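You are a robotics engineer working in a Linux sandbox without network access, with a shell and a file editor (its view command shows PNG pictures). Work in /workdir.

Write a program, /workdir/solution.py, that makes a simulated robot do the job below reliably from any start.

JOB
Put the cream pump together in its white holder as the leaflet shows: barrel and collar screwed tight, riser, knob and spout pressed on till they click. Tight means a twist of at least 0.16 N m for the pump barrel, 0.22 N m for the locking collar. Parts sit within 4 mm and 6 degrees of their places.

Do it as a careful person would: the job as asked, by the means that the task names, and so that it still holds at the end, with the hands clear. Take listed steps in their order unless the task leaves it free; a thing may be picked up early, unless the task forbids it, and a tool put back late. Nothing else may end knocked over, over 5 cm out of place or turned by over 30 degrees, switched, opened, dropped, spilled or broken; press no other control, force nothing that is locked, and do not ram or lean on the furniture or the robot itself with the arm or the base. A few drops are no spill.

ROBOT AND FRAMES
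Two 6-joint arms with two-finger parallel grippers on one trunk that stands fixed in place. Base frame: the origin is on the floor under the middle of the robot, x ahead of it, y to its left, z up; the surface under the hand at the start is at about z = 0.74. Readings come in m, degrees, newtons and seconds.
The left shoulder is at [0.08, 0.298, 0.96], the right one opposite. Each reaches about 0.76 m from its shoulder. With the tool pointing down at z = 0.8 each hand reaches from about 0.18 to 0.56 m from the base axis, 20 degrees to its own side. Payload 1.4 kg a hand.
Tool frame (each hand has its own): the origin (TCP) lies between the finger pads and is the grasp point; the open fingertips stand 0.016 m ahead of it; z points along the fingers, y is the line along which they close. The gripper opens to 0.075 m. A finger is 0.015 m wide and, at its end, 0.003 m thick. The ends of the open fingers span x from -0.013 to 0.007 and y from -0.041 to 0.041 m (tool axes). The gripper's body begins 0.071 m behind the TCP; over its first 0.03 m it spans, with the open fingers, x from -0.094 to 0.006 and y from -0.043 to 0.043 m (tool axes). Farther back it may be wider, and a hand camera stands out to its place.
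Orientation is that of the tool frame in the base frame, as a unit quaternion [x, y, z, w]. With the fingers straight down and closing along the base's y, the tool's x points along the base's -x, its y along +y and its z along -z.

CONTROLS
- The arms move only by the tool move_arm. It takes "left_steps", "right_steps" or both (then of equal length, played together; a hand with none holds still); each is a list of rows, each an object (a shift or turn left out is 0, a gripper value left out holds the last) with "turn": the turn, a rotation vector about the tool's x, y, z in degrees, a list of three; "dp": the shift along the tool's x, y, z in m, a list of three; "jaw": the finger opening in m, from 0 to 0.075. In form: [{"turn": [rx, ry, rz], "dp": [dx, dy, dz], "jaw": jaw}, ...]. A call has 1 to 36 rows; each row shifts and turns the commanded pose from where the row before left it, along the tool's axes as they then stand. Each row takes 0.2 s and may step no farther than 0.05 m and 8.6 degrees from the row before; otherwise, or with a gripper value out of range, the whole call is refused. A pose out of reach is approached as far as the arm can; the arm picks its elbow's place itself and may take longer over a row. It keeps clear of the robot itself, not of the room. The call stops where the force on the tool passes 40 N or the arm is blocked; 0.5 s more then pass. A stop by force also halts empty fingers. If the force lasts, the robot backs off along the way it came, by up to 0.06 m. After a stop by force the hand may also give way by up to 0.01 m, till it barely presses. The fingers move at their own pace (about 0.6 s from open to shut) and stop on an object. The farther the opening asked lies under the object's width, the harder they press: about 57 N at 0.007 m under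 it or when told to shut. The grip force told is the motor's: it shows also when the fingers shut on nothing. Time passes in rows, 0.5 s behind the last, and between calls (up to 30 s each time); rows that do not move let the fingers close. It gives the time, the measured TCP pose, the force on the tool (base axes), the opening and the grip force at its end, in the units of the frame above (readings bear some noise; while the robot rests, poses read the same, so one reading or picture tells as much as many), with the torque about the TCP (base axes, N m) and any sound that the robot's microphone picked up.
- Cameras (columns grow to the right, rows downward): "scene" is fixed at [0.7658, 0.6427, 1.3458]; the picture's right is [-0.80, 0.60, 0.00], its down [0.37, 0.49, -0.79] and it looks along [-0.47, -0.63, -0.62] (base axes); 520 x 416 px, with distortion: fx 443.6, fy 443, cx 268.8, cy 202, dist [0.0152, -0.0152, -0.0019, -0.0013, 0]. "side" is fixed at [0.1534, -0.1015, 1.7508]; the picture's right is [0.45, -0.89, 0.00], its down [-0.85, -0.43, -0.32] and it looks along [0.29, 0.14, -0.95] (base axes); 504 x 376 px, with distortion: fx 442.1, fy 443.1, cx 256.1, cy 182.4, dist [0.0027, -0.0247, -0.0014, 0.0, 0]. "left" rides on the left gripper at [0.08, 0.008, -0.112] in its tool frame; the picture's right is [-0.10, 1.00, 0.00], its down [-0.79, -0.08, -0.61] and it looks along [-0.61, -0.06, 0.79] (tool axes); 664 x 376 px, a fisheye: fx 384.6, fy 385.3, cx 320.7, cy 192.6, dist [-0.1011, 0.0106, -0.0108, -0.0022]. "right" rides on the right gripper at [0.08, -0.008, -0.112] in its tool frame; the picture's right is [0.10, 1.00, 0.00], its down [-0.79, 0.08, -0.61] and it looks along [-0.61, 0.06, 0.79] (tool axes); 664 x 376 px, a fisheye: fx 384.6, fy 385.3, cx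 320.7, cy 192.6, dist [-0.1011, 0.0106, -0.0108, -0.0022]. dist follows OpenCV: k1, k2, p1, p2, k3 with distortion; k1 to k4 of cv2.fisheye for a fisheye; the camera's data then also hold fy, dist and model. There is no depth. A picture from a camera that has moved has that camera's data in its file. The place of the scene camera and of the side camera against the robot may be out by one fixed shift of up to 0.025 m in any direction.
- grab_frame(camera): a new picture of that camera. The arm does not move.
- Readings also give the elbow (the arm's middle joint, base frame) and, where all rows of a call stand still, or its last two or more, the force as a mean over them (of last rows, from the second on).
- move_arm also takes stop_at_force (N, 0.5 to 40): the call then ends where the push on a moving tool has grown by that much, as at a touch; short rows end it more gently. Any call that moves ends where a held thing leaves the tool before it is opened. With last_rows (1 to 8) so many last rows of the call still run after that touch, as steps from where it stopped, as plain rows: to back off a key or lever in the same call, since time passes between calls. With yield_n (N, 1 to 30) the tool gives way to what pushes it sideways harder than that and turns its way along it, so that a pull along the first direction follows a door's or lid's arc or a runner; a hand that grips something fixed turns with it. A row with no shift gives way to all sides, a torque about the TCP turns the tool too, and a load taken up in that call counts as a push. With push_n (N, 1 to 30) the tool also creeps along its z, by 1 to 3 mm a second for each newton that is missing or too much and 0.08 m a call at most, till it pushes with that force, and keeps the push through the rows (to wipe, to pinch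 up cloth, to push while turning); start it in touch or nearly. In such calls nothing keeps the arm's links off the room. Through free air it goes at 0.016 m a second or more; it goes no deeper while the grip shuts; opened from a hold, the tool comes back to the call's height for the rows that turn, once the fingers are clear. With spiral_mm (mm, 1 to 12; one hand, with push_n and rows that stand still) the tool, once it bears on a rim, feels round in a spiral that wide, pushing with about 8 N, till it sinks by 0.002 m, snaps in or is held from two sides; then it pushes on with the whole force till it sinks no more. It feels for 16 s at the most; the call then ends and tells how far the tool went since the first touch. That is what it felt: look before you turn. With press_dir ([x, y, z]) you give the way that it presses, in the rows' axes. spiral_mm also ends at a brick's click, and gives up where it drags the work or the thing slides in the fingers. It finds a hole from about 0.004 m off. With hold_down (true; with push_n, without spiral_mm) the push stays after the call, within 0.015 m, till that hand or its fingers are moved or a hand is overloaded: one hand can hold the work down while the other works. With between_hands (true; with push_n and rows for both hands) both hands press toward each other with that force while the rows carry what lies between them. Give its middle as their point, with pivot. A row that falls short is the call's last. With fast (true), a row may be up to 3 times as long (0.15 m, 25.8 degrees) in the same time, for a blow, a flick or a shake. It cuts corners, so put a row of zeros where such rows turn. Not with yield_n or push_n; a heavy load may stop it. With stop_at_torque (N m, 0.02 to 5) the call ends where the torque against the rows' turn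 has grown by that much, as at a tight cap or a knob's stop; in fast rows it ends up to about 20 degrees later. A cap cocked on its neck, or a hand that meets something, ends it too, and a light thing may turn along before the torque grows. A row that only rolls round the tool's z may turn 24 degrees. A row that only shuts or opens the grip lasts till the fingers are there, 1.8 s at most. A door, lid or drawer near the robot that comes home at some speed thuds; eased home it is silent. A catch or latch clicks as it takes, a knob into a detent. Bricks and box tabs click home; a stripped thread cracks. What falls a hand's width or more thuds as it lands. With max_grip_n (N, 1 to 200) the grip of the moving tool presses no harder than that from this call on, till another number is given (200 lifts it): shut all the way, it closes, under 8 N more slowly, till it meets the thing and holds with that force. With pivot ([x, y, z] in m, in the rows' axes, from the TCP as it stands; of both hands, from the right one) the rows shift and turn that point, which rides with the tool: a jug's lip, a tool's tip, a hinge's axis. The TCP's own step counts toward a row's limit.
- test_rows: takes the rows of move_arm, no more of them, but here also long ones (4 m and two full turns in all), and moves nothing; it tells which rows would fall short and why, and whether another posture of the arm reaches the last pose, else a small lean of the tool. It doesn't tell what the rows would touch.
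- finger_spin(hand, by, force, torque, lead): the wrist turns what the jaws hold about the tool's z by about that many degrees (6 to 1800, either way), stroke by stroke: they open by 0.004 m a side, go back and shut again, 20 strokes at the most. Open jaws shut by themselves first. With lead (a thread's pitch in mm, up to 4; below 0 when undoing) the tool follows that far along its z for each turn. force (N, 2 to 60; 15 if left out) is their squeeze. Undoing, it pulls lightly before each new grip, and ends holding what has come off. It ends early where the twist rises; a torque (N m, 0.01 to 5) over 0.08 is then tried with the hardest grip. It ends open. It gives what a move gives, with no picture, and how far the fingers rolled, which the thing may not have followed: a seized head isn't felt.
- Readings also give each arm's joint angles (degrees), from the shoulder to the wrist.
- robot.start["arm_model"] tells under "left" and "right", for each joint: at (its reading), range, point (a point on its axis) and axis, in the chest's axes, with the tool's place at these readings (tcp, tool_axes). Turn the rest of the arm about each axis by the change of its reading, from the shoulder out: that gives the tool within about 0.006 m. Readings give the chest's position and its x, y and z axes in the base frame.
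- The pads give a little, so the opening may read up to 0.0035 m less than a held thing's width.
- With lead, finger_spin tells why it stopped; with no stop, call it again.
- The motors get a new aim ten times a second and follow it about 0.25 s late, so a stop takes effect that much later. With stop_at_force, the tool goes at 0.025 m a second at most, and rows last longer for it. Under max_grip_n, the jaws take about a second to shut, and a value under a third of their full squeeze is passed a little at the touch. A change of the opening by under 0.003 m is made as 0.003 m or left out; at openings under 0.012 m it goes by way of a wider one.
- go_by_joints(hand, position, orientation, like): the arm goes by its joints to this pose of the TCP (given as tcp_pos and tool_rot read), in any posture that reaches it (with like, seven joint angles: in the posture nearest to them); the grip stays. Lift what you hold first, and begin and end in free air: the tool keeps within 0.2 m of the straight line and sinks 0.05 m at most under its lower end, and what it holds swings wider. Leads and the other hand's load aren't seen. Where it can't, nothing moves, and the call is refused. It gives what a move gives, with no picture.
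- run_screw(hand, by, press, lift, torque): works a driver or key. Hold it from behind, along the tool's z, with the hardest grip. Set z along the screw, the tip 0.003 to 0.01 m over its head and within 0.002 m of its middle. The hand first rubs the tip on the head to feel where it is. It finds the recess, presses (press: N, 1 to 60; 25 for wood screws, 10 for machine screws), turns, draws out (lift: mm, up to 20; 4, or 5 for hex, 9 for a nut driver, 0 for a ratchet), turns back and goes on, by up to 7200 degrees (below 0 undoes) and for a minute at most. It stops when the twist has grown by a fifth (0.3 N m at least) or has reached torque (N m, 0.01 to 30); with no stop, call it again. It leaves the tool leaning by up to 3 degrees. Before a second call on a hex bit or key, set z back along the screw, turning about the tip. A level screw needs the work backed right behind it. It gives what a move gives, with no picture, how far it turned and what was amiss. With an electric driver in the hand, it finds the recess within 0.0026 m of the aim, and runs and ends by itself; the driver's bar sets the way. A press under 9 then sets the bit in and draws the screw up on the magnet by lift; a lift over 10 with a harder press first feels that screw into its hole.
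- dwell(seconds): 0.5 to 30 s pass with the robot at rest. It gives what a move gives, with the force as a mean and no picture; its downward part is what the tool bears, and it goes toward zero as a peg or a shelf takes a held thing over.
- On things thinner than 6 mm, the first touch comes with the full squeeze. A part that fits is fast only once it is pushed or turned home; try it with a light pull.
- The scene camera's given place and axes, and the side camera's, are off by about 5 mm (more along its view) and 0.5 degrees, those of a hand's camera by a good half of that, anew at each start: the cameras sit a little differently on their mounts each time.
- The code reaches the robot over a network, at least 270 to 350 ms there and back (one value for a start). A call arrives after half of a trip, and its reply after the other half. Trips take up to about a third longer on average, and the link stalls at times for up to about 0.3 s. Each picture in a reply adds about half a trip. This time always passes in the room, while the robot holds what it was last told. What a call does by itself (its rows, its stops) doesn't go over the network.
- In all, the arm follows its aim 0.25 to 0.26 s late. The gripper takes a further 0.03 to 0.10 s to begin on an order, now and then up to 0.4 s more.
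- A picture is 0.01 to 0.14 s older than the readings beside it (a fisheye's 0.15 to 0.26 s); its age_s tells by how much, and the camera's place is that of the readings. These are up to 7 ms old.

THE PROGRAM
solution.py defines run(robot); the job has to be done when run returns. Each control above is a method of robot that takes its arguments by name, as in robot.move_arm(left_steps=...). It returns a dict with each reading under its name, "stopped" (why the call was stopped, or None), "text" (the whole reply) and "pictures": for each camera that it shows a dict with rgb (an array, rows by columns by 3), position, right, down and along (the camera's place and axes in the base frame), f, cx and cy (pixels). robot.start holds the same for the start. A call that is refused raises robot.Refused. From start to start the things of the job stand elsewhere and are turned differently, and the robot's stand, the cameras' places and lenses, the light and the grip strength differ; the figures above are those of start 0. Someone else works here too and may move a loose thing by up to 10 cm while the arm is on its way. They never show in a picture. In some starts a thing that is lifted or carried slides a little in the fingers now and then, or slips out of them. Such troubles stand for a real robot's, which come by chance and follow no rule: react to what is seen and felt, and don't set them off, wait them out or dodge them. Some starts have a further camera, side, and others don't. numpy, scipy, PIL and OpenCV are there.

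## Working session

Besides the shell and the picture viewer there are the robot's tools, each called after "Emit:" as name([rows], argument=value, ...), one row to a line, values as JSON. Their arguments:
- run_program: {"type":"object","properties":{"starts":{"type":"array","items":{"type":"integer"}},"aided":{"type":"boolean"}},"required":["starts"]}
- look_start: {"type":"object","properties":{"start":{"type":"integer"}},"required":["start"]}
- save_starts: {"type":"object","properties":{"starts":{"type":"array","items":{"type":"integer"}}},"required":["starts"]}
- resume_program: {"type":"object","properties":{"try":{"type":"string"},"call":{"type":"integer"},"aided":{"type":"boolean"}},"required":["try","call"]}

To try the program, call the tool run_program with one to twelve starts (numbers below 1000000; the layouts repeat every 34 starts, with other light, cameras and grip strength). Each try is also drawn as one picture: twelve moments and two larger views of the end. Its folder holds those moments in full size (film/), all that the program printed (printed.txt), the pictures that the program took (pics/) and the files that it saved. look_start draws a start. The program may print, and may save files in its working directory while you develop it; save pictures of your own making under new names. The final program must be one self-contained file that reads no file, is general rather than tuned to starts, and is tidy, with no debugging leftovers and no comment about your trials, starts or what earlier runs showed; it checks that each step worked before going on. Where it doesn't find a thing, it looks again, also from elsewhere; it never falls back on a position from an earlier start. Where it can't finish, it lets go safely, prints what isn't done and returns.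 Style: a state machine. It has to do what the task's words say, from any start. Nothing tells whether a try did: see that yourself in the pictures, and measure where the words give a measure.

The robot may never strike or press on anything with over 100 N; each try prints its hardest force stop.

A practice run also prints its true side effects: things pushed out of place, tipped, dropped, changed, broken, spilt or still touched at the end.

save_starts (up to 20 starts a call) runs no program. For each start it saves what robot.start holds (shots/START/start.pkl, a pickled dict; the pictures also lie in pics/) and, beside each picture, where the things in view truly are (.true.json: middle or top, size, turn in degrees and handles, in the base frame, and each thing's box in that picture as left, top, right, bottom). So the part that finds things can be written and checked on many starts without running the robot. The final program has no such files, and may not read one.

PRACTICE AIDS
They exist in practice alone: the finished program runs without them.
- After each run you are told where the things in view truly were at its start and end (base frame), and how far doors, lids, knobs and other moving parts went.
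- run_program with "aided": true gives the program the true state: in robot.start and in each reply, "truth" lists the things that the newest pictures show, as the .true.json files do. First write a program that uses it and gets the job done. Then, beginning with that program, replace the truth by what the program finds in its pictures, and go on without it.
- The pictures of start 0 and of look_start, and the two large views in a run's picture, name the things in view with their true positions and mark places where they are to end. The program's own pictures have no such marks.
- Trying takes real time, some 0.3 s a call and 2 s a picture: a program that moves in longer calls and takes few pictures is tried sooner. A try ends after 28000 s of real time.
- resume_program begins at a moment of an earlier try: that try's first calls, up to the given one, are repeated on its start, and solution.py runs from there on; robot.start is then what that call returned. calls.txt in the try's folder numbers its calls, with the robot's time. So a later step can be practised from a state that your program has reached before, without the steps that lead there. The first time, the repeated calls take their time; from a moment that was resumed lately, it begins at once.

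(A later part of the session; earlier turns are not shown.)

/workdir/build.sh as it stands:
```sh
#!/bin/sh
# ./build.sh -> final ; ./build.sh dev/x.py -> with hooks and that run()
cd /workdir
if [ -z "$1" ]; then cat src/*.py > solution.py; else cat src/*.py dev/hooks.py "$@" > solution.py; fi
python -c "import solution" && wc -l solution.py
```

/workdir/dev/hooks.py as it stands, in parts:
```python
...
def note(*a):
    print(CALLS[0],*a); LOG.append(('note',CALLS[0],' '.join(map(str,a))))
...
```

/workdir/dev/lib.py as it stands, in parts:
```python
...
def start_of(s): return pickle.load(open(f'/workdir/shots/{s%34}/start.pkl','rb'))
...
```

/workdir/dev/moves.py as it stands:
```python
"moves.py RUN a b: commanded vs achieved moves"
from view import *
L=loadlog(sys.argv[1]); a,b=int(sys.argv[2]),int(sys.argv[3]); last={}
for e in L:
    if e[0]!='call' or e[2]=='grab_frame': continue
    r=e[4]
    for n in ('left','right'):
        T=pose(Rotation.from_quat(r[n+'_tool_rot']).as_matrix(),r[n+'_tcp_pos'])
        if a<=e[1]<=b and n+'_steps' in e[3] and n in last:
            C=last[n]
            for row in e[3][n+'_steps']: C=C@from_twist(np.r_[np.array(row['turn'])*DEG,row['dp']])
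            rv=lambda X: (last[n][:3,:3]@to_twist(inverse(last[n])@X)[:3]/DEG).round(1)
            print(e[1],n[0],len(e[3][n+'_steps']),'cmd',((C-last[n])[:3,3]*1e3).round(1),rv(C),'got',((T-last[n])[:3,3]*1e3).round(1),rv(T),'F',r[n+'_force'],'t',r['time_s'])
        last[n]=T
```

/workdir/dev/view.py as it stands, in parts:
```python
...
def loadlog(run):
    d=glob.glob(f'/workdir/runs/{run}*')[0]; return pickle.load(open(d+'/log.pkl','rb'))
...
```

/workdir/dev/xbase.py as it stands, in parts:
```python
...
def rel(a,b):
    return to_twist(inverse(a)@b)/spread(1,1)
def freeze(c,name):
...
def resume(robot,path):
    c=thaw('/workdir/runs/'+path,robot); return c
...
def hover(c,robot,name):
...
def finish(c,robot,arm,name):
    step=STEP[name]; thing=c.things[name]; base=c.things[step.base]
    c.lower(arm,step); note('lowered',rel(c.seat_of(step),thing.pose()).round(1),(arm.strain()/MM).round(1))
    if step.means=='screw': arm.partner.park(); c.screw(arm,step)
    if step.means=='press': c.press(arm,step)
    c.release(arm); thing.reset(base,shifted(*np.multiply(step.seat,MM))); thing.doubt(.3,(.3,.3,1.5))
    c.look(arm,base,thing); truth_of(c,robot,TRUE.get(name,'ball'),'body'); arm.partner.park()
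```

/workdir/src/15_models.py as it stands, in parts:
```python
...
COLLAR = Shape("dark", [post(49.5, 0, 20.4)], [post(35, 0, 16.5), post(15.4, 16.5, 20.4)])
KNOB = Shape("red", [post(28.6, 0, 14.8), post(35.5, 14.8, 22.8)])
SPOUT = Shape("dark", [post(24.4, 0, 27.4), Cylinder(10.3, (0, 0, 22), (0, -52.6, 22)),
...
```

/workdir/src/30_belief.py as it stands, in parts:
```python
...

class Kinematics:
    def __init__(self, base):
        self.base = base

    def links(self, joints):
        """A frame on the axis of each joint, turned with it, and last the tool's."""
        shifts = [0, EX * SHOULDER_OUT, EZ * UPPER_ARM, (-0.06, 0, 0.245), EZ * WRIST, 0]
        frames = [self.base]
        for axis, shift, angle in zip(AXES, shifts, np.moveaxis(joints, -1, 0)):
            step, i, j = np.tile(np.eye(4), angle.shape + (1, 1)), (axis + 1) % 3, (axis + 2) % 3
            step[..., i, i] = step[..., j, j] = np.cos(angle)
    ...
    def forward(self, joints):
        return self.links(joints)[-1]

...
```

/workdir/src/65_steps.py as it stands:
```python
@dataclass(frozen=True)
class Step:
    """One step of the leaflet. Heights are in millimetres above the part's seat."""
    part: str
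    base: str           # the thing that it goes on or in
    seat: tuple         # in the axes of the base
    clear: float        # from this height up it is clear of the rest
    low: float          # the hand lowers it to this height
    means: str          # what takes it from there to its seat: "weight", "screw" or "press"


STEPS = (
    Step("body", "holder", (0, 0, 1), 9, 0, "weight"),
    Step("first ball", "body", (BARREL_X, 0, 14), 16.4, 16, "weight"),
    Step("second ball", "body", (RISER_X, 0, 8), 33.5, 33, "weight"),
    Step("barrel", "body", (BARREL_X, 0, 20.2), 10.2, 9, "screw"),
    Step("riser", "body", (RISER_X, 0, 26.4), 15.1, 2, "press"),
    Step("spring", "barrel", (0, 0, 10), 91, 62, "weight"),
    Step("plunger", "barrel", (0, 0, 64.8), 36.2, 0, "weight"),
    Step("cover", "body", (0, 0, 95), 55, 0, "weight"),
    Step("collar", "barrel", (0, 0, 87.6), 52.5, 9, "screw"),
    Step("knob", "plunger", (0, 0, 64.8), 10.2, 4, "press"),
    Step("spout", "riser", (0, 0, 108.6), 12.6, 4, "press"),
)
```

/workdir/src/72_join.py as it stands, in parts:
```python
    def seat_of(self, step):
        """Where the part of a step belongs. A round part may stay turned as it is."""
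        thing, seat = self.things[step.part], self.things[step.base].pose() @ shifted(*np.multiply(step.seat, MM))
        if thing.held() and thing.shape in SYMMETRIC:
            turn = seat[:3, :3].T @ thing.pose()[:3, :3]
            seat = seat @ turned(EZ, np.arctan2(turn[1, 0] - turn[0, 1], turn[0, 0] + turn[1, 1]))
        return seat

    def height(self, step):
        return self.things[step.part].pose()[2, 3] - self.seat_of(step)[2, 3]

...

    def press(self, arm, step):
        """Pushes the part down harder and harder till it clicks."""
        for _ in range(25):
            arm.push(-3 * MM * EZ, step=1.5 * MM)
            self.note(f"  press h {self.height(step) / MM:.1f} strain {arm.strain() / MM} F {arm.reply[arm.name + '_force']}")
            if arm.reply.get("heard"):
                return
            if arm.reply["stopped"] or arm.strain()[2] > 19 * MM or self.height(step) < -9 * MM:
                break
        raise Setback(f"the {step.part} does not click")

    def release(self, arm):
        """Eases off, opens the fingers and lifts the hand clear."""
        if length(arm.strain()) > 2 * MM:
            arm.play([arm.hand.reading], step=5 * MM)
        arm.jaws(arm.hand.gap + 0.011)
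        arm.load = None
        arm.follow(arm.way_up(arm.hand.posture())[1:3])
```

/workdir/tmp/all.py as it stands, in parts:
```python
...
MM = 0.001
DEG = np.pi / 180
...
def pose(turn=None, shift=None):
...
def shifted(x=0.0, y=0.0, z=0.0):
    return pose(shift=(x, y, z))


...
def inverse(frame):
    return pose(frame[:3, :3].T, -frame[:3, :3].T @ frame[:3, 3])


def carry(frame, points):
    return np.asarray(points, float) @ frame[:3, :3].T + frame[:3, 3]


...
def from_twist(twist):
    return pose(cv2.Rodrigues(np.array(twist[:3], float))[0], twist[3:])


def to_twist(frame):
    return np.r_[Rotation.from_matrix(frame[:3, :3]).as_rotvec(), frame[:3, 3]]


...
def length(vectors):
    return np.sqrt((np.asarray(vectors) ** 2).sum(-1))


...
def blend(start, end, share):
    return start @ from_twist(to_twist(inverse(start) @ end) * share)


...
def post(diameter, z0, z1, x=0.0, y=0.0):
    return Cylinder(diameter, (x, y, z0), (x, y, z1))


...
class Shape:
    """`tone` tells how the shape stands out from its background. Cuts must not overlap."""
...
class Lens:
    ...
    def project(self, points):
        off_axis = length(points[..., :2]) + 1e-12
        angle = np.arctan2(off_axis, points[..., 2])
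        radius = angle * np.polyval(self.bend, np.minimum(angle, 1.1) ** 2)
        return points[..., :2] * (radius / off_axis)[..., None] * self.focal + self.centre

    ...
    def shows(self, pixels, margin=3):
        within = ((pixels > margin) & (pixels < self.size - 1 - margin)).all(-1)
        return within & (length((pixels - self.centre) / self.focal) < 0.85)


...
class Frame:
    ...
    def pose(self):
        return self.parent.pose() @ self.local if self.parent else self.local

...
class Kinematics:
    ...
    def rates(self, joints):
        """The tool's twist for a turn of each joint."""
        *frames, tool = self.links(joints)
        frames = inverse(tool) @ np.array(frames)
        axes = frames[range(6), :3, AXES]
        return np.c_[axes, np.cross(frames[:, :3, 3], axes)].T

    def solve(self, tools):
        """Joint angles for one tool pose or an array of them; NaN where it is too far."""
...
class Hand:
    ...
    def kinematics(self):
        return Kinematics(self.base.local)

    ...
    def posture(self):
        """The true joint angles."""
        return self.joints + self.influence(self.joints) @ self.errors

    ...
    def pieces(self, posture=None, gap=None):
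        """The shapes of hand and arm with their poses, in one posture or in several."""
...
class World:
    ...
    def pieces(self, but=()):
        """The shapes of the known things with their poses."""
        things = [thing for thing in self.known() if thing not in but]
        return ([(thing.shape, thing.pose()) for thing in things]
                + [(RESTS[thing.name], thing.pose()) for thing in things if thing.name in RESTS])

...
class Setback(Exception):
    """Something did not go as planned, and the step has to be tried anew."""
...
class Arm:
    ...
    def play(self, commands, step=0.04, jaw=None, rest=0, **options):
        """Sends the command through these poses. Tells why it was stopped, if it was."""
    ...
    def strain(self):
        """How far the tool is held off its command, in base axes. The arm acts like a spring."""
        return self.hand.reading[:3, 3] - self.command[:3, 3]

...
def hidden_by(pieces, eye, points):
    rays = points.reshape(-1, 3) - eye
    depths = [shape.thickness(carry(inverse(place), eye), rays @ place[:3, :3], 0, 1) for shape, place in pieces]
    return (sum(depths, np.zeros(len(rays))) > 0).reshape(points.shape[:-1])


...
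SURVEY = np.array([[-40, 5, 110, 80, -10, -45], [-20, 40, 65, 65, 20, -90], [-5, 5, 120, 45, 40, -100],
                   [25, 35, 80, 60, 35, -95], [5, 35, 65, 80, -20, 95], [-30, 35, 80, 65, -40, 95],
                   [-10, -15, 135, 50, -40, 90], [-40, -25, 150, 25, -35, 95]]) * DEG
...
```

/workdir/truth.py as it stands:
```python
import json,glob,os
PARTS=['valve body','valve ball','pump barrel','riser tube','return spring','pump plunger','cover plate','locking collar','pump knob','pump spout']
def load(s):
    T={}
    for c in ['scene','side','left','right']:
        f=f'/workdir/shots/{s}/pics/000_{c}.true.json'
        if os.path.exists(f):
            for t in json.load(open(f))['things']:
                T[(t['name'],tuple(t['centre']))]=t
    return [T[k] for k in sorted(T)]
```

View /workdir/tmp/a.png

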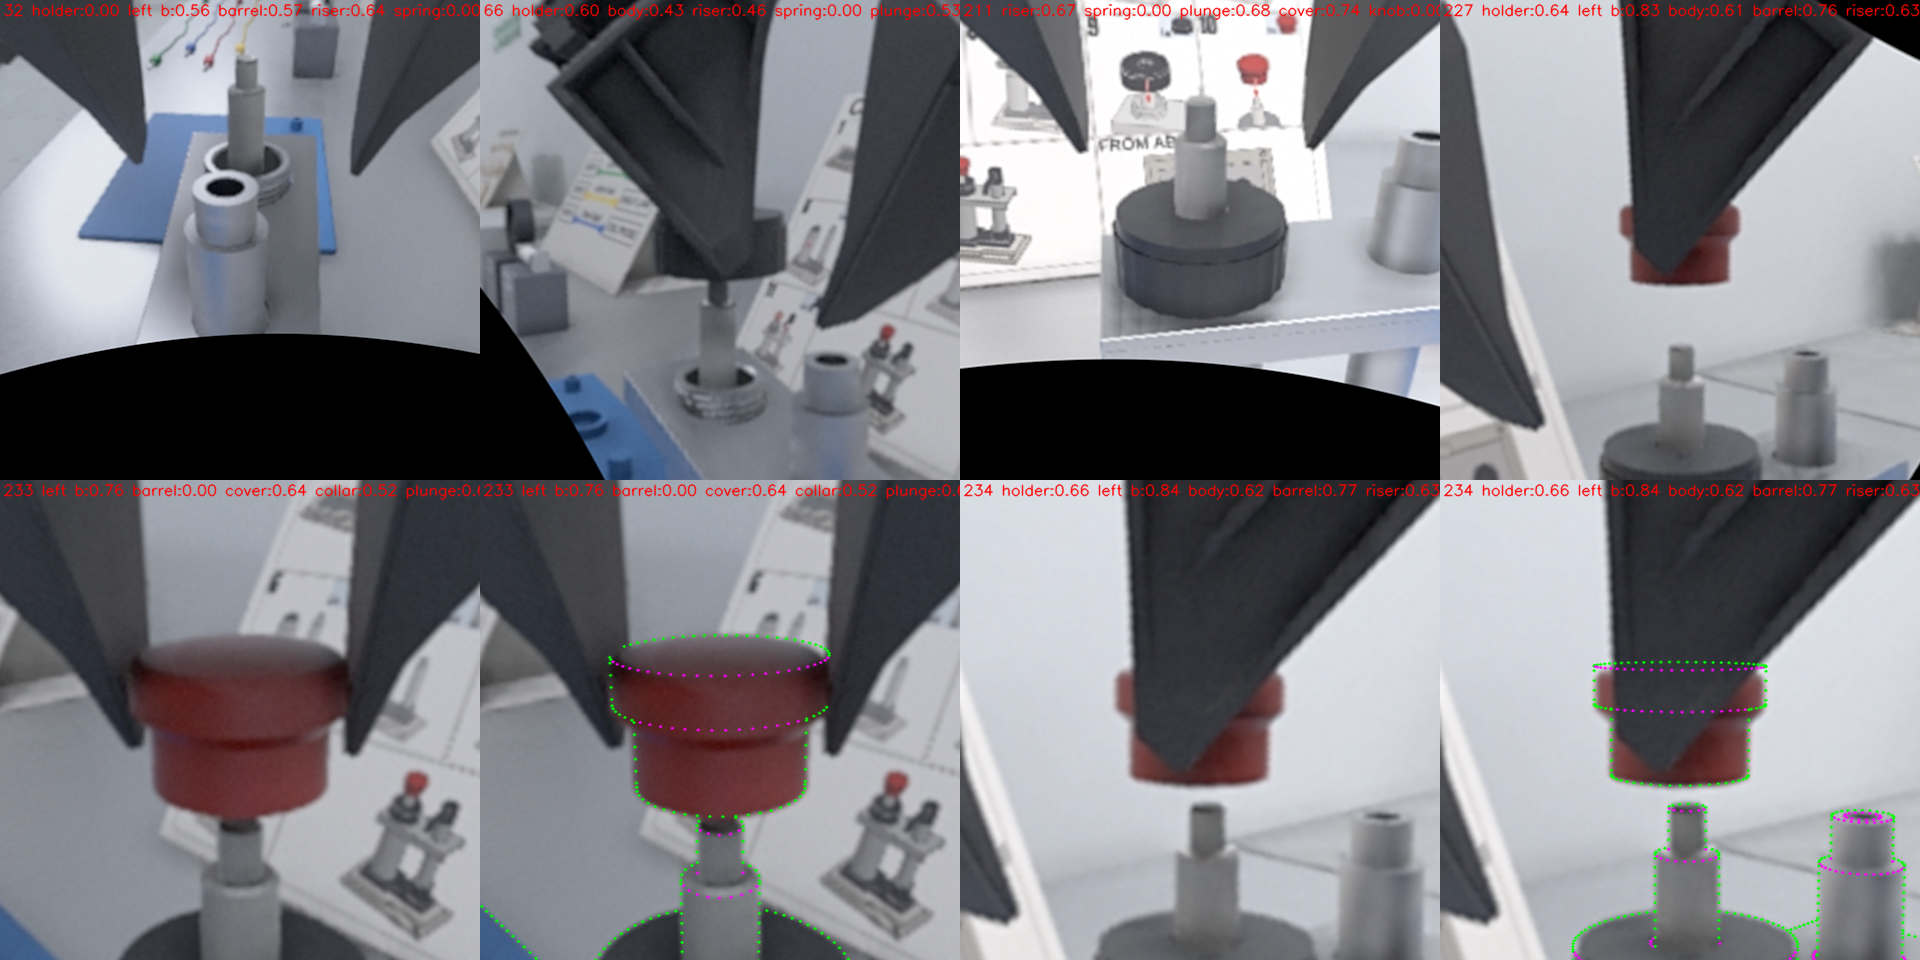

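```bash
cd /workdir/dev && python moves.py 028 239 249; cat t21.py; python - <<'E'
from view import *
for run,a,b,n in (('028',241,249,'right'),('025',1,12,'right')):
  L=loadlog(run)
  for e in L:
    if e[0]=='call' and a<=e[1]<=b and e[2]=='move_arm':
        r=e[4]; print(e[1],r[n+'_joint angles'],r[n+'_tcp_pos'],r[n+'_force'],r[n+'_wrist_torque'],r[n+'_finger_gap'],r.get('heard'))
E
```

```text
239 r 1 cmd [-0.1 -0.4 -0.9] [-0.1  0.  -0. ] got [ 0.2 -0.7 -0.9] [-0.1  0.1 -0.2] F [0.6, 0.7, 1.4] t 1045.8
240 r 2 cmd [-0.   0.  -5.7] [0. 0. 0.] got [-0.5  0.4 -6. ] [-0.1  0.1  0.1] F [-0.2, 0.2, 2.3] t 1047.1
241 r 2 cmd [-0. -0. -6.] [0. 0. 0.] got [ 0.1 -0.2 -6.6] [-0.   0.1  0. ] F [0.0, 0.1, 2.4] t 1048.3
242 r 2 cmd [-0.  -0.  -3.6] [0. 0. 0.] got [ 0.7  1.8 -0.4] [ 0.2 -0.3  0.1] F [0.2, 0.3, 7.0] t 1049.5
243 r 3 cmd [ 0.  0. -3.] [0. 0. 0.] got [ 1.1 -0.1 -0.2] [ 0.4 -0.6 -0.2] F [1.7, 1.0, 9.0] t 1051.0
244 r 2 cmd [ 0.  0. -3.] [0. 0. 0.] got [ 2.3  1.  -0.1] [ 0.4 -0.7 -0. ] F [-0.1, 0.0, 11.5] t 1052.2
245 r 2 cmd [ 0.1  0.1 -3. ] [0. 0. 0.] got [ 1.8  0.2 -0.3] [ 0.3 -0.5 -0.1] F [-0.8, -1.7, 11.3] t 1053.4
246 r 3 cmd [ 0.1  0.1 -3. ] [0. 0. 0.] got [ 0.7  0.3 -0.5] [ 0.1 -0.3 -0. ] F [-0.6, -1.5, 13.6] t 1054.9
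247 r 2 cmd [ 0.1  0.1 -3. ] [0. 0. 0.] got [ 0.6  0.5 -0.5] [ 0.1 -0.2  0. ] F [-3.6, -3.7, 13.7] t 1056.1
248 r 3 cmd [ 0.1  0.1 -3. ] [0. 0. 0.] got [ 1.4  1.2 -0.5] [ 0.6 -0.6 -0.1] F [-3.9, -5.0, 19.3] t 1057.5
249 r 2 cmd [ 0.2  0.1 -3. ] [0. 0. 0.] got [2.5 2.1 0.2] [ 0.5 -0.6  0.1] F [-4.4, -5.1, 19.5] t 1058.8
from view import *
L=loadlog(sys.argv[1]); n=sys.argv[4] if len(sys.argv)>4 else 'left'
for e in L:
    if e[0]=='call' and e[2]!='grab_frame' and int(sys.argv[2])<=e[1]<=int(sys.argv[3]): r=e[4]; print(e[1],r[n+'_joint angles'],r[n+'_tcp_pos'],r[n+'_wrist_torque'],r[n+'_finger_gap'])
241 [37.2, 32.8, 0.0, 82.1, 22.1, 85.1, -3.1] [0.4847, 0.0368, 0.9277] [0.0, 0.1, 2.4] [-0.06, 0.09, -0.03] 0.0347 None
242 [37.3, 32.8, 0.0, 82.3, 21.4, 85.1, -3.1] [0.4854, 0.0386, 0.9273] [0.2, 0.3, 7.0] [-0.11, 0.17, 0.01] 0.0347 None
243 [37.2, 32.6, 0.0, 83.1, 20.2, 85.1, -3.1] [0.4865, 0.0385, 0.9271] [1.7, 1.0, 9.0] [-0.13, 0.29, -0.02] 0.0347 None
244 [37.1, 32.6, 0.0, 83.6, 18.9, 85.2, -3.1] [0.4888, 0.0395, 0.927] [-0.1, 0.0, 11.5] [-0.14, 0.35, -0.01] 0.0347 None
245 [37.1, 32.6, 0.0, 84.0, 17.9, 85.2, -3.2] [0.4906, 0.0397, 0.9267] [-0.8, -1.7, 11.3] [-0.14, 0.31, 0.01] 0.0347 None
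246 [37.1, 32.6, 0.0, 84.4, 17.2, 85.2, -3.2] [0.4913, 0.04, 0.9262] [-0.6, -1.5, 13.6] [-0.2, 0.34, 0.02] 0.0347 None
247 [37.1, 32.6, 0.0, 84.5, 16.9, 85.3, -3.2] [0.4919, 0.0405, 0.9257] [-3.6, -3.7, 13.7] [-0.18, 0.37, 0.02] 0.0347 None
248 [37.1, 32.6, 0.0, 85.1, 15.5, 85.2, -3.1] [0.4933, 0.0417, 0.9252] [-3.9, -5.0, 19.3] [-0.39, 0.59, -0.03] 0.0347 None
249 [37.1, 32.8, 0.0, 85.3, 14.3, 85.2, -3.1] [0.4958, 0.0438, 0.9254] [-4.4, -5.1, 19.5] [-0.37, 0.6, 0.0] 0.0347 None
1 [32.8, 43.4, 0.0, 66.3, 47.0, 91.1, 5.6] [0.4858, -0.0244, 0.8881] [-7.3, -6.0, -1.8] [0.02, -0.04, 0.01] 0.0205 None
2 [32.8, 43.6, 0.0, 67.2, 46.0, 91.1, 5.6] [0.4857, -0.0248, 0.8817] [-1.9, -1.1, 0.6] [-0.02, 0.08, -0.01] 0.0205 None
3 [32.7, 43.8, 0.0, 68.3, 44.7, 91.1, 5.6] [0.4858, -0.0256, 0.8759] [1.6, 1.0, 1.1] [-0.04, 0.02, -0.02] 0.0205 None
4 [32.7, 43.7, 0.0, 68.6, 44.4, 91.1, 5.6] [0.4858, -0.0254, 0.8751] [4.6, 3.4, 7.3] [-0.13, 0.19, 0.01] 0.0205 None
5 [32.8, 43.8, 0.0, 68.6, 44.2, 91.1, 5.6] [0.4856, -0.0245, 0.8741] [-1.7, -2.6, 8.6] [-0.12, 0.27, 0.0] 0.0205 None
6 [32.7, 43.7, 0.0, 69.2, 43.7, 91.1, 5.6] [0.4857, -0.0252, 0.873] [-1.4, -0.9, 11.5] [-0.13, 0.39, 0.05] 0.0205 snap
7 [32.8, 43.7, 0.0, 68.8, 44.0, 91.1, 5.6] [0.486, -0.0247, 0.8743] [-8.3, -5.3, 0.9] [0.03, -0.03, 0.0] 0.0205 None
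8 [32.8, 43.8, 0.0, 68.9, 43.8, 91.1, 5.8] [0.4856, -0.0241, 0.8732] [-8.0, -6.2, -0.7] [-0.03, -0.02, -0.05] 0.0315 None
9 [32.8, 43.2, 0.0, 61.3, 52.2, 91.2, 5.8] [0.4862, -0.0241, 0.9104] [0.0, 0.6, -1.4] [0.04, -0.04, 0.03] 0.0315 None
12 [32.8, 43.2, 0.0, 61.2, 52.2, 91.2, 5.8] [0.4867, -0.024, 0.9116] [0.8, 0.8, -2.0] [0.03, 0.0, 0.03] 0.0315 None
```

```bash
cd /workdir/dev && cat > t27.py <<'E'
from view import *
def lags(run,snap=None):
    L=loadlog(run); out=[]; C={}
    for e in L:
        if e[0]!='call' or e[2]=='grab_frame': continue
        r=e[4]
        for n,side in (('left',1),('right',-1)):
            T=pose(Rotation.from_quat(r[n+'_tool_rot']).as_matrix(),r[n+'_tcp_pos']); K=Kinematics(shifted(0.06,0.3*side,0.96))
            if n not in C or r['stopped']: C[n]=[T,None]; continue
            if n+'_steps' in e[3]:
                c=C[n][0]
                for row in e[3][n+'_steps']: c=c@from_twist(np.r_[np.array(row['turn'])*DEG,row['dp']])
                q=K.solve(T); w=np.r_[T[:3,:3].T@r[n+'_wrist_torque'],T[:3,:3].T@r[n+'_force']]
                tau=-K.rates(q).T@w; lag=K.solve(c)-q
                out.append((e[1],n,lag/DEG,tau,q/DEG))
                if len(e[3][n+'_steps'])>5 and abs(lag).max()<3*DEG and False: c=T
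                C[n]=[c,None]
    return out
if __name__=='__main__':
    for x in lags(sys.argv[1]):
        if int(sys.argv[2])<=x[0]<=int(sys.argv[3]): print(x[0],x[1][0],x[2].round(2),x[3].round(2))
E
python t27.py 028 228 249; python t27.py 028 198 210; python t27.py 025 1 9
```

```text
228 r [ 0.17 -0.31  1.08 -0.77 -0.04 -0.15] [ 0.26  1.88  2.28  1.24 -0.08 -0.02]
229 r [ 0.17 -0.24  1.02 -0.89 -0.07 -0.05] [ 0.2   1.07  1.32  0.71 -0.07 -0.03]
230 r [ 0.02 -0.1   0.33 -0.2  -0.19 -0.17] [ 0.08 -0.12  1.37  1.22 -0.06  0.01]
231 r [-0.05  0.05 -0.07  0.18 -0.44 -0.25] [ 0.12 -2.03 -1.47 -0.5  -0.11  0.04]
232 r [ 0.11  0.16  0.05  0.49  0.16 -0.2 ] [-0.3  -0.78 -1.55 -1.04  0.09 -0.04]
235 r [-0.05  0.31  0.02  0.17  0.13 -0.41] [-0.04  0.5   1.06  0.69  0.06 -0.05]
236 r [ 0.15  0.45 -0.23  0.18  0.39 -0.48] [-0.5   0.52  0.69  0.39  0.17 -0.06]
237 r [ 0.09  0.41  0.17 -0.01  0.33 -0.59] [ 0.03 -0.03 -0.35 -0.27  0.02 -0.  ]
238 r [ 0.09  0.4   0.34 -0.11  0.41 -0.59] [ 0.33 -0.13 -0.77 -0.63 -0.02 -0.03]
239 r [ 0.13  0.32  0.52 -0.3   0.38 -0.7 ] [-0.13  0.72  0.73  0.35  0.07  0.  ]
240 r [ 0.07  0.26  0.61 -0.45  0.4  -0.66] [-0.17  1.13  0.8   0.23  0.1  -0.02]
241 r [ 0.1   0.18  0.66 -0.51  0.45 -0.64] [-0.01  1.15  0.82  0.22  0.02 -0.04]
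242 r [-0.03  0.21  1.16 -0.68  0.43 -0.61] [-0.07  3.47  2.55  0.8   0.1  -0.03]
243 r [ 0.03  0.7   0.64  0.11  0.33 -0.7 ] [ 0.17  4.47  3.63  1.31  0.06 -0.08]
244 r [ 0.07  0.83  0.67  0.71  0.28 -0.66] [-0.02  5.69  4.04  1.21  0.17 -0.12]
245 r [ 0.15  1.03  0.66  1.12  0.26 -0.67] [ 0.45  5.58  3.61  0.92  0.02 -0.05]
246 r [ 0.14  1.23  0.73  1.19  0.17 -0.62] [ 0.42  6.76  4.52  1.26  0.03 -0.03]
247 r [ 0.11  1.37  0.96  1.07  0.1  -0.59] [ 0.35  6.68  3.6   0.53  0.09 -0.07]
248 r [ 0.09  1.63  0.64  1.95  0.08 -0.73] [ 0.86  9.34  5.24  0.89 -0.06 -0.08]
249 r [ 0.08  1.57  1.04  2.37  0.11 -0.7 ] [ 0.71  9.5   5.25  0.9   0.01 -0.09]
198 l [-0.21 -0.64  1.68 -1.   -0.4  -0.37] [ 1.31 -1.12 -2.26 -2.   -0.27  0.41]
199 l [-0.23  0.6  -0.46  0.78  0.24 -0.92] [-0.97 -0.87 -2.21 -2.18  0.17 -0.42]
200 l [-0.28  0.86 -1.1   1.13  0.35 -0.69] [1.14 2.91 3.21 2.   0.05 0.34]
201 l [-0.12  0.25  0.86 -0.9   1.09  0.14] [0.94 4.38 2.78 0.51 0.16 0.06]
202 l [-0.11  0.56  0.28 -0.41  1.23 -0.12] [ 1.5   4.73  3.81  1.39 -0.02  0.2 ]
203 l [-0.05  0.32  0.52 -0.53  1.48 -0.06] [ 0.78  3.76  2.02 -0.01  0.14 -0.02]
204 l [ 0.01  0.2   0.71 -0.77  1.67  0.32] [ 1.92  5.21  4.06  1.37 -0.01  0.22]
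205 l [ 0.03  0.41  0.46 -0.27  1.78  0.31] [ 1.69  3.44  3.36  1.38 -0.31  0.28]
206 l [-0.02  0.19  0.91 -0.48  1.53  0.23] [0.59 4.18 3.34 1.13 0.09 0.2 ]
207 l [ 0.11  0.25  0.8  -0.39  2.22  1.77] [1.36 4.89 3.65 1.06 0.23 0.44]
208 l [-0.17  0.2   0.28  0.2   0.11 -0.74] [-0.15  0.01 -2.   -1.44  0.24 -0.22]
209 l [-0.16  0.04  0.4   0.08  0.09 -0.56] [-0.04  0.17 -1.37 -1.07  0.16 -0.15]
210 l [ 0.01 -0.39 -0.03  0.55  0.27 -0.39] [-0.64 -0.9  -0.82 -0.32  0.15 -0.09]
2 r [ 0.01 -0.1   0.23 -0.3  -0.07 -0.  ] [-0.04  0.04 -0.49 -0.57  0.04 -0.01]
3 r [ 0.1   0.02  0.16 -0.34 -0.06 -0.03] [ 0.03  0.66  0.81  0.47 -0.03 -0.02]
4 r [ 0.07  0.18  0.31 -0.55 -0.11 -0.05] [-0.19  3.81  3.57  1.53  0.06 -0.03]
5 r [-0.04  0.2   0.74 -0.98 -0.12 -0.01] [ 0.64  3.65  1.54 -0.5  -0.16  0.05]
6 r [ 0.03  0.49  0.66 -1.07 -0.16 -0.06] [-0.05  5.05  2.64 -0.16  0.12  0.01]
7 r [0.02 0.19 0.02 0.09 0.05 0.12] [-0.03 -0.36 -2.41 -2.25  0.02  0.04]
8 r [-0.05  0.04  0.05  0.11  0.04 -0.06] [ 0.48 -1.22 -3.01 -2.44 -0.19  0.05]
9 r [ 0.01 -0.24 -0.07  0.2  -0.08 -0.01] [-0.29 -0.61 -0.3   0.06  0.11 -0.  ]
```

```bash
cd /workdir && python - <<'E'
p='src/72_join.py'; s=open(p).read()
a=s.index('    def press('); b=s.index('    def release(')
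s=s[:a]+'''    def press(self, arm, step):
        """Pushes the part down harder and harder till it clicks. The wrist gives way under the
        load and would tip the pump over, so the command is moved against that."""
        thing, hand = self.things[step.part], arm.hand
        for _ in range(30):
            place = thing.pose()
            upright = self.seat_of(step) @ shifted(z=self.height(step))
            back = blend(place, upright, 0.7) @ inverse(place) @ hand.pose()
            rates = hand.kinematics.rates(hand.posture())
            give = rates[3:].T @ (hand.pose()[2, :3] * -1.5) / STIFFNESS
            give += np.linalg.solve(rates, to_twist(inverse(hand.pose()) @ back))
            arm.play([hand.nominal.forward(hand.nominal.solve(arm.command) + give)])
            self.note(f"  press {rel(self.seat_of(step), thing.pose()).round(1)} strain {(arm.strain() / MM).round(1)} F {arm.reply[arm.name + '_force']}")
            if arm.reply.get("heard"):
                return
            if arm.reply["stopped"] or arm.reply[arm.name + "_force"][2] > 34 or self.height(step) < -12 * MM:
                break
        raise Setback(f"the {step.part} does not click")

'''+s[b:]
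open(p,'w').write(s)
p='src/30_belief.py'; s=open(p).read()
s=s.replace('''

class Kinematics:''','''STIFFNESS = np.array([6, 6, 8, 1.2, 0.4, 0.2]) / DEG       # N m per radian


class Kinematics:''')
open(p,'w').write(s)
p='src/15_models.py'; s=open(p).read()
s=s.replace('''KNOB = Shape("red", [post(28.6, 0, 14.8), post(35.5, 14.8, 22.8)])''','''KNOB = Shape("red", [post(28.6, 0, 14.8), post(35.5, 14.8, 22.8)])''')
open(p,'w').write(s)
E
cat > dev/x4.py <<'E'
def experiment(robot):
    c=resume(robot,'028_start0/snap_knob_hover.pkl'); T=c.things
    finish(c,robot,c.arms[1],'knob'); freeze(c,'knob')
    for n in ('spout',):
        arm=hover(c,robot,n); freeze(c,n+'_hover')
        finish(c,robot,arm,n); freeze(c,n)
E
./build.sh dev/xbase.py dev/x4.py
```

```text
1698 solution.py
```

Emit:
resume_program(try="028_start0", call=687, aided=true)

```text
start 0: the program ran to its end; ended at 1162 s after 88 calls; force stops 0; side effects: none; picture: runs/029_start0/film.png
truly, at the start (base frame, m): valve body middle [0.329, 0.316, 0.767], turned -8.0 degrees; valve ball middle [0.53, 0.302, 0.755], turned 159.0 degrees; valve ball middle [0.406, 0.387, 0.747], turned 130.0 degrees; return spring middle [0.296, 0.065, 0.767], turned -22.0 degrees; pump plunger middle [0.62, 0.127, 0.777], turned 12.0 degrees; cover plate middle [0.347, -0.291, 0.754], turned 133.0 degrees; pump barrel middle [0.465, 0.327, 0.798], turned -75.0 degrees; riser tube middle [0.452, -0.24, 0.808], turned -81.0 degrees; locking collar middle [0.6, 0.008, 0.75], turned -3.0 degrees; pump knob middle [0.596, -0.149, 0.752], turned 122.0 degrees; pump spout middle [0.465, -0.313, 0.779], turned -81.0 degrees; drying board middle [0.448, 0.245, 0.752], turned -90.0 degrees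; drying board middle [0.403, -0.248, 0.76], turned -81.0 degrees; red plug middle [0.384, 0.558, 0.747], turned -90.0 degrees; green plug middle [0.3, 0.558, 0.747], turned -90.0 degrees; yellow price ticket middle [0.45, -0.729, 0.77], turned -90.0 degrees
truly, at the end (base frame, m): valve body middle [0.489, 0.002, 0.768], turned -90.0 degrees; pump plunger middle [0.489, 0.031, 0.87], turned -9.0 degrees; cover plate middle [0.489, 0.0, 0.851], turned -88.0 degrees; pump barrel middle [0.489, 0.031, 0.819], turned -140.0 degrees; riser tube middle [0.489, -0.033, 0.835], turned -76.0 degrees; locking collar middle [0.489, 0.031, 0.867], turned 27.0 degrees; pump knob middle [0.489, 0.031, 0.91], turned 149.0 degrees; pump spout middle [0.464, -0.033, 0.897], turned -90.0 degrees; drying board middle [0.403, -0.248, 0.76], turned -81.0 degrees; drying board middle [0.448, 0.245, 0.752], turned -90.0 degrees; leaflet middle [0.77, 0.115, 0.873], turned -86.0 degrees; green plug middle [0.3, 0.558, 0.747], turned -90.0 degrees; red plug middle [0.384, 0.558, 0.747], turned -90.0 degrees; blue plug middle [0.342, 0.628, 0.747], turned -90.0 degrees; yellow plug middle [0.426, 0.628, 0.747], turned -90.0 degrees
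 '0.73/38'] [  1.04   0.54 123.41]
52     r ['0.46/18', '0.52/74'] [  0.27   0.44 125.77]
53     l ['0.58/24', '0.66/38'] [  0.33   0.4  125.85]
53    truth pump spout [0.465, -0.034, 0.915] -90.0 0 [0.901, 0.929]
53 SNAP spout_hover
56     peck 0 [0. 0.] [ 0.1 -0.   0.2 -0.4 -0.6 11.7] [-0.7  0.4  2.4]
57     peck 1 [-0.33  0.3 ] [ 0.1  0.   0.  -0.  -0.1 11.2] [-0.5 -0.3  1.9]
58     peck 2 [ 0.06 -0.63] [ 0.1 -0.   0.2  0.3 -1.1 11.5] [-0.5 -0.2  2.2]
59     peck 3 [0.47 0.62] [ 0.3  0.1  0.1 -0.1  0.4 12.4] [-0.4  0.5  3.2]
60     peck 4 [-0.89 -0.16] [ 0.2  0.1  0.1 -1.1  0.1 10.9] [0.2 0.1 1.7]
62     peck 0 [0. 0.] [ 0.3  0.1  0.1  0.   0.2 10.3] [ 0.  -0.1  3.7]
63     peck 1 [-0.33  0.3 ] [ 0.3  0.1  0.2 -1.1  0.5 11.1] [0.  0.7 4.5]
64     peck 2 [ 0.06 -0.63] [ 0.1 -0.   0.2 -0.7 -1.1  8. ] [-0.5  0.8  1.3]
66 lowered [ 0.2  0.   0.  -0.5 -0.7  1.8] [-0.2  0.6  1.1]
67   press [ 0.1  0.1  0.1  0.4 -0.2  1. ] strain [0.6 0.2 1.9] F [-6.5, -3.6, -0.7]
68   press [-0.  -0.1  0.   0.5  0.   0.7] strain [1.4 0.1 3.1] F [-5.7, -4.4, -0.1]
69   press [-0.2 -0.1  0.1 -0.8 -0.7  0.3] strain [1.6 1.3 4.1] F [-8.1, -5.7, 1.5]
70   press [-0.1 -0.1  0.1 -0.3 -0.1  0.2] strain [2.4 1.6 5.6] F [2.1, 3.0, 5.3]
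71   press [ 0.2  0.  -0.1 -0.   0.2 -0.2] strain [3.3 1.7 6.7] F [3.9, 3.8, 8.3]
72   press [ 0.1  0.  -0.1  0.3  0.4 -0.2] strain [4.4 1.6 8.2] F [0.8, -0.8, 6.5]
73   press [-0.  -0.1  0.1 -0.5 -0.2 -0.8] strain [4.9 2.4 9.1] F [-5.1, -3.8, 6.0]
74   press [-0.3 -0.2 -0.   0.2  0.1 -0.7] strain [ 6.   2.3 10.6] F [-6.5, -5.2, 4.9]
75   press [-0.  -0.   0.2 -0.1 -0.1 -1.3] strain [ 6.6  2.7 11.5] F [2.7, 2.0, 12.7]
76   press [ 0.2  0.2  0.1  0.2 -0.2 -1.5] strain [ 7.2  2.7 12.8] F [1.0, 1.5, 13.2]
77   press [-0.1  0.   0.1 -0.1 -0.3 -1.8] strain [ 7.8  3.1 13.9] F [-5.5, -4.5, 10.4]
78   press [-0.1  0.   0.1 -0.  -0.3 -2.2] strain [ 8.4  3.4 15. ] F [-4.2, -2.4, 14.1]
79   press [-0.   0.1 -0.1  0.4 -0.1 -2.7] strain [ 9.2  3.2 16. ] F [-6.7, -5.0, 14.4]
80   press [-0.1 -0.1  0.1 -0.4 -0.4 -3.1] strain [ 9.7  4.  17. ] F [-5.7, -3.8, 16.8]
81   press [-0.1 -0.1  0.1  0.4  0.  -3.1] strain [10.7  3.7 18.5] F [-4.7, -3.6, 17.5]
82   > move_arm None heard: snap
82   press [-0.1 -0.3  0.1  0.6 -0.3 -4.4] strain [11.2  3.6 18.6] F [-5.3, -4.1, 17.5]
86     r ['0.53/5', '0.68/45'] [ -0.22  -0.   107.98]
87    truth valve body [0.489, 0.002, 0.768] -90.0 0 [0.748, 0.789]
87    truth pump spout [0.464, -0.033, 0.897] -90.0 0 [0.883, 0.911]
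88 SNAP spout
```

```bash
cd /workdir && head -42 runs/029_start0/printed.txt | cut -c1-130
```

```text
3 lowered [-0.2 -0.3  0.   2.  -0.4  2. ] [0.5 1.8 2.4]
4   press [ 0.1 -0.2  0.   1.   0.1  1.5] strain [1.1 2.7 3.9] F [-5.3, -3.4, 3.3]
5   press [ 0.  -0.1 -0.   1.2  0.4  0.8] strain [1.6 4.3 5.2] F [-6.5, -4.8, 4.3]
6   press [-0.  -0.2 -0.   1.  -0.4  0.7] strain [3.  5.4 7.1] F [1.5, 1.5, 9.8]
7   press [ 0.  -0.1  0.   0.6 -0.4  0.6] strain [4.1 6.1 8.9] F [2.3, 1.8, 9.2]
8   press [-0.  -0.1  0.   0.7  0.1  0.2] strain [ 4.7  7.3 10.4] F [-4.4, -4.0, 7.5]
9   press [ 0.1 -0.1  0.   0.4 -0.4 -0.1] strain [ 6.   8.1 12.1] F [0.6, 0.2, 11.1]
10   press [-0.1 -0.  -0.   0.8 -0.8 -0.7] strain [ 7.5  9.2 13.4] F [-4.3, -3.8, 9.8]
11   press [-0.1 -0.4  0.   0.8  0.2 -0.8] strain [ 7.8 10.4 15.2] F [-6.2, -4.6, 8.1]
12   press [-0.1 -0.4 -0.   1.1 -0.1 -1.1] strain [ 8.9 11.7 16.7] F [0.1, -0.5, 13.7]
13   press [-0.  -0.3  0.   1.2  0.4 -1.3] strain [ 9.5 13.3 18.4] F [-0.9, -1.0, 15.1]
14   press [-0.  -0.2 -0.   1.  -0.  -1.8] strain [10.6 14.5 19.7] F [0.1, -0.3, 15.7]
15   press [ 0.   0.  -0.   0.7 -0.8 -2. ] strain [12.3 15.4 21.4] F [-2.8, 0.2, 15.9]
16   press [ 0.  -0.1 -0.   0.3 -0.8 -2.5] strain [13.6 15.9 22.7] F [-6.2, -3.6, 15.8]
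17   press [-0.   0.1  0.   0.5 -1.6 -2.7] strain [15.8 16.7 24.3] F [-6.8, -5.5, 16.3]
18   > move_arm None heard: snap
18   press [-0.2 -0.1 -0.   0.4 -0.6 -3.8] strain [16.7 17.6 25. ] F [-6.5, -3.9, 16.7]
22     r ['0.57/5', '0.53/50'] [-0.04  0.11 66.15]
23    truth valve body [0.489, 0.002, 0.768] -90.0 0 [0.748, 0.789]
23    truth pump knob [0.489, 0.031, 0.91] 149.0 0 [0.898, 0.922]
24 SNAP knob
24 spout cost 1.2 right tilt 30 [ 0.  0. 17.] [36. 36. 75. 44. 17. 32.]
38     r ['0.41/17', '0.54/73'] [  4.12  -2.1  142.78]
39     l ['0.58/33', '0.72/39'] [  4.09  -1.49 142.46]
45     r ['0.42/17', '0.53/74'] [  0.54   1.16 124.47]
46     l ['0.55/22', '0.72/38'] [  0.51   1.43 124.31]
48     r ['0.43/16', '0.54/73'] [  1.03   0.39 123.43]
49     l ['0.55/19', '0.73/38'] [  1.04   0.54 123.41]
52     r ['0.46/18', '0.52/74'] [  0.27   0.44 125.77]
53     l ['0.58/24', '0.66/38'] [  0.33   0.4  125.85]
53    truth pump spout [0.465, -0.034, 0.915] -90.0 0 [0.901, 0.929]
53 SNAP spout_hover
56     peck 0 [0. 0.] [ 0.1 -0.   0.2 -0.4 -0.6 11.7] [-0.7  0.4  2.4]
57     peck 1 [-0.33  0.3 ] [ 0.1  0.   0.  -0.  -0.1 11.2] [-0.5 -0.3  1.9]
58     peck 2 [ 0.06 -0.63] [ 0.1 -0.   0.2  0.3 -1.1 11.5] [-0.5 -0.2  2.2]
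59     peck 3 [0.47 0.62] [ 0.3  0.1  0.1 -0.1  0.4 12.4] [-0.4  0.5  3.2]
60     peck 4 [-0.89 -0.16] [ 0.2  0.1  0.1 -1.1  0.1 10.9] [0.2 0.1 1.7]
62     peck 0 [0. 0.] [ 0.3  0.1  0.1  0.   0.2 10.3] [ 0.  -0.1  3.7]
63     peck 1 [-0.33  0.3 ] [ 0.3  0.1  0.2 -1.1  0.5 11.1] [0.  0.7 4.5]
64     peck 2 [ 0.06 -0.63] [ 0.1 -0.   0.2 -0.7 -1.1  8. ] [-0.5  0.8  1.3]
66 lowered [ 0.2  0.   0.  -0.5 -0.7  1.8] [-0.2  0.6  1.1]
67   press [ 0.1  0.1  0.1  0.4 -0.2  1. ] strain [0.6 0.2 1.9] F [-6.5, -3.6, -0.7]
```

View /workdir/runs/029_start0/film.png

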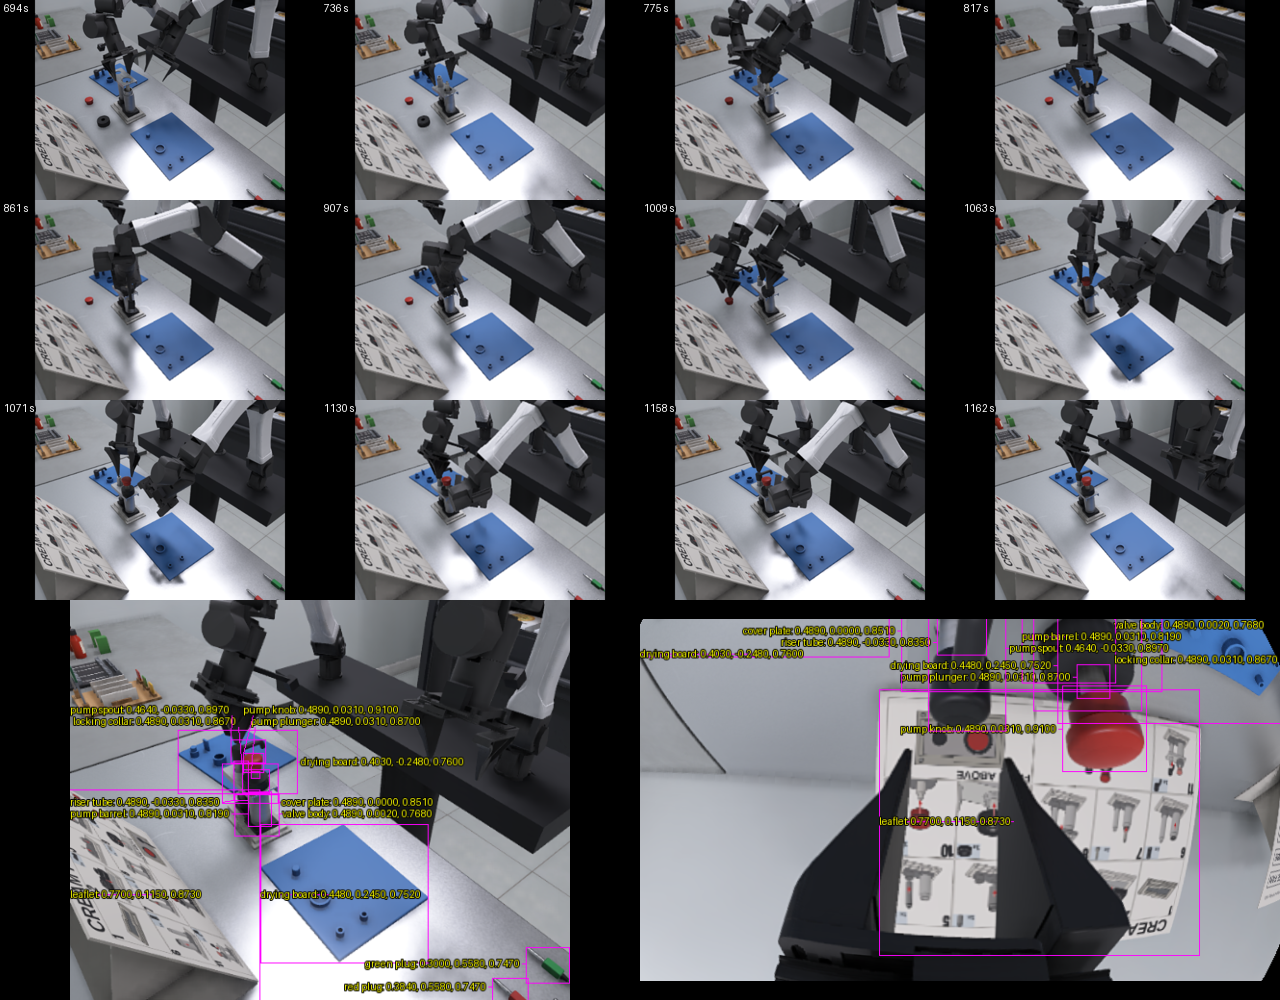

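```bash
cd /workdir
sed -i 's/Step("knob", "plunger", (0, 0, 64.8), 10.2, 4/Step("knob", "plunger", (0, 0, 65.5), 9.5, 2/; s/(0, 0, 108.6), 12.6, 4/(0, 0, 108.6), 12.6, 2/' src/65_steps.py
cd dev && cat > t28.py <<'E'
from lib import *
W=World(start_of(0)); xs,ys=np.mgrid[0.2:0.76:0.05,-0.55:0.56:0.05]; P=np.stack([xs,ys,0*xs+0.75],-1)
cnt=np.zeros(xs.shape,int); near=np.full(xs.shape,9.)
for h in W.hands.values():
    for q in SURVEY:
        q=q*(h.side,1,1,1,h.side,h.side); T=h.kinematics.forward(q); C=T@h.mount; L=carry(inverse(C),P)
        own=[(s,inverse(C)@p) for s,p in h.pieces(q,0.014)[1:4]]
        ok=h.lens.shows(h.lens.project(L),10)&~hidden_by(own,np.zeros(3),L)&(length(L)<0.45)
        cnt+=ok; near=np.where(ok,np.minimum(near,length(L)),near)
        if h.side>0: print(T[:3,3].round(2),C[:3,3].round(2),C[:3,2].round(2))
print('\n'.join(' '.join('%2d'%c for c in r) for r in cnt[::-1,::-1])); print('\n'.join(' '.join('%2d'%min(99,c*100) for c in r) for r in near[::-1,::-1]))
E
python t28.py
```

```text
[0.21 0.17 0.95] [0.14 0.14 1.06] [ 0.54  0.22 -0.81]
[0.48 0.04 0.94] [0.43 0.02 1.07] [ 0.31  0.21 -0.93]
[0.36 0.13 0.96] [0.35 0.14 1.1 ] [ 0.12 -0.05 -0.99]
[0.51 0.37 0.94] [0.5  0.36 1.08] [ 0.06  0.08 -0.99]
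[0.48 0.43 0.98] [0.49 0.47 1.11] [-0.09 -0.3  -0.95]
[0.5  0.21 0.95] [0.5  0.19 1.09] [-0.07  0.1  -0.99]
[0.3  0.4  0.97] [0.29 0.39 1.11] [ 0.12  0.02 -0.99]
[0.33 0.25 0.95] [0.29 0.28 1.08] [ 0.28 -0.29 -0.92]
 0  2  2  1  1  1  1  1  1  1  1  0  1  1  1  1  1  1  1  1  2  2  0
 1  2  2  2  2  1  1  1  1  3  3  4  3  3  1  1  1  1  2  2  2  2  1
 1  2  2  2  2  3  1  1  2  3  4  4  4  3  2  1  1  3  2  2  2  2  1
 0  2  2  2  3  3  3  3  2  3  5  4  5  3  2  3  3  3  3  2  2  2  0
 0  1  2  3  4  3  3  3  4  4  3  4  3  4  4  3  3  2  4  3  1  1  0
 1  2  4  4  3  4  4  3  2  3  4  4  4  3  2  3  3  4  3  4  4  2  1
 1  2  3  3  5  5  3  4  3  3  5  4  5  3  3  4  3  5  5  3  3  2  1
 1  2  3  5  4  3  5  4  3  3  5  6  5  3  3  4  4  3  3  5  3  2  1
 2  2  3  5  5  5  4  2  4  5  5  6  5  5  4  2  4  5  5  5  3  2  2
 2  3  3  4  5  7  4  2  4  4  5  4  5  4  4  2  4  7  5  4  3  3  2
 2  2  3  5  4  4  4  4  3  4  5  4  5  3  3  4  4  4  4  4  3  2  2
 1  1  2  4  4  2  2  3  3  2  4  4  4  2  2  2  1  2  4  4  3  1  1
99 43 42 41 41 41 42 41 42 43 44 99 44 43 42 42 42 41 41 41 42 43 99
42 40 39 38 38 38 39 39 39 40 41 41 41 40 39 39 39 38 38 38 39 40 42
40 38 37 36 36 36 37 37 37 38 38 38 38 38 37 37 37 36 36 36 37 38 40
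99 37 35 34 34 34 35 35 35 36 36 36 36 36 35 35 35 34 34 34 35 37 99
99 36 36 37 33 33 34 34 34 35 35 34 35 35 34 34 34 33 33 37 36 36 99
44 36 34 33 32 33 34 36 38 33 33 33 33 33 38 36 34 33 33 33 34 36 44
42 36 36 36 33 33 35 34 34 33 32 32 32 33 34 34 35 33 33 36 36 36 42
40 37 37 34 34 34 34 35 35 33 32 32 32 33 35 35 34 34 34 34 37 37 40
39 38 37 35 33 33 33 38 35 34 33 33 33 34 35 38 33 33 33 35 37 38 39
39 37 36 34 33 32 32 39 34 35 35 37 35 35 34 39 32 32 33 34 36 37 39
39 37 36 34 33 32 32 33 32 33 34 35 34 33 32 33 32 32 33 34 36 37 39
40 38 37 35 34 33 33 32 31 31 32 34 32 31 31 32 33 33 34 35 37 38 40
```

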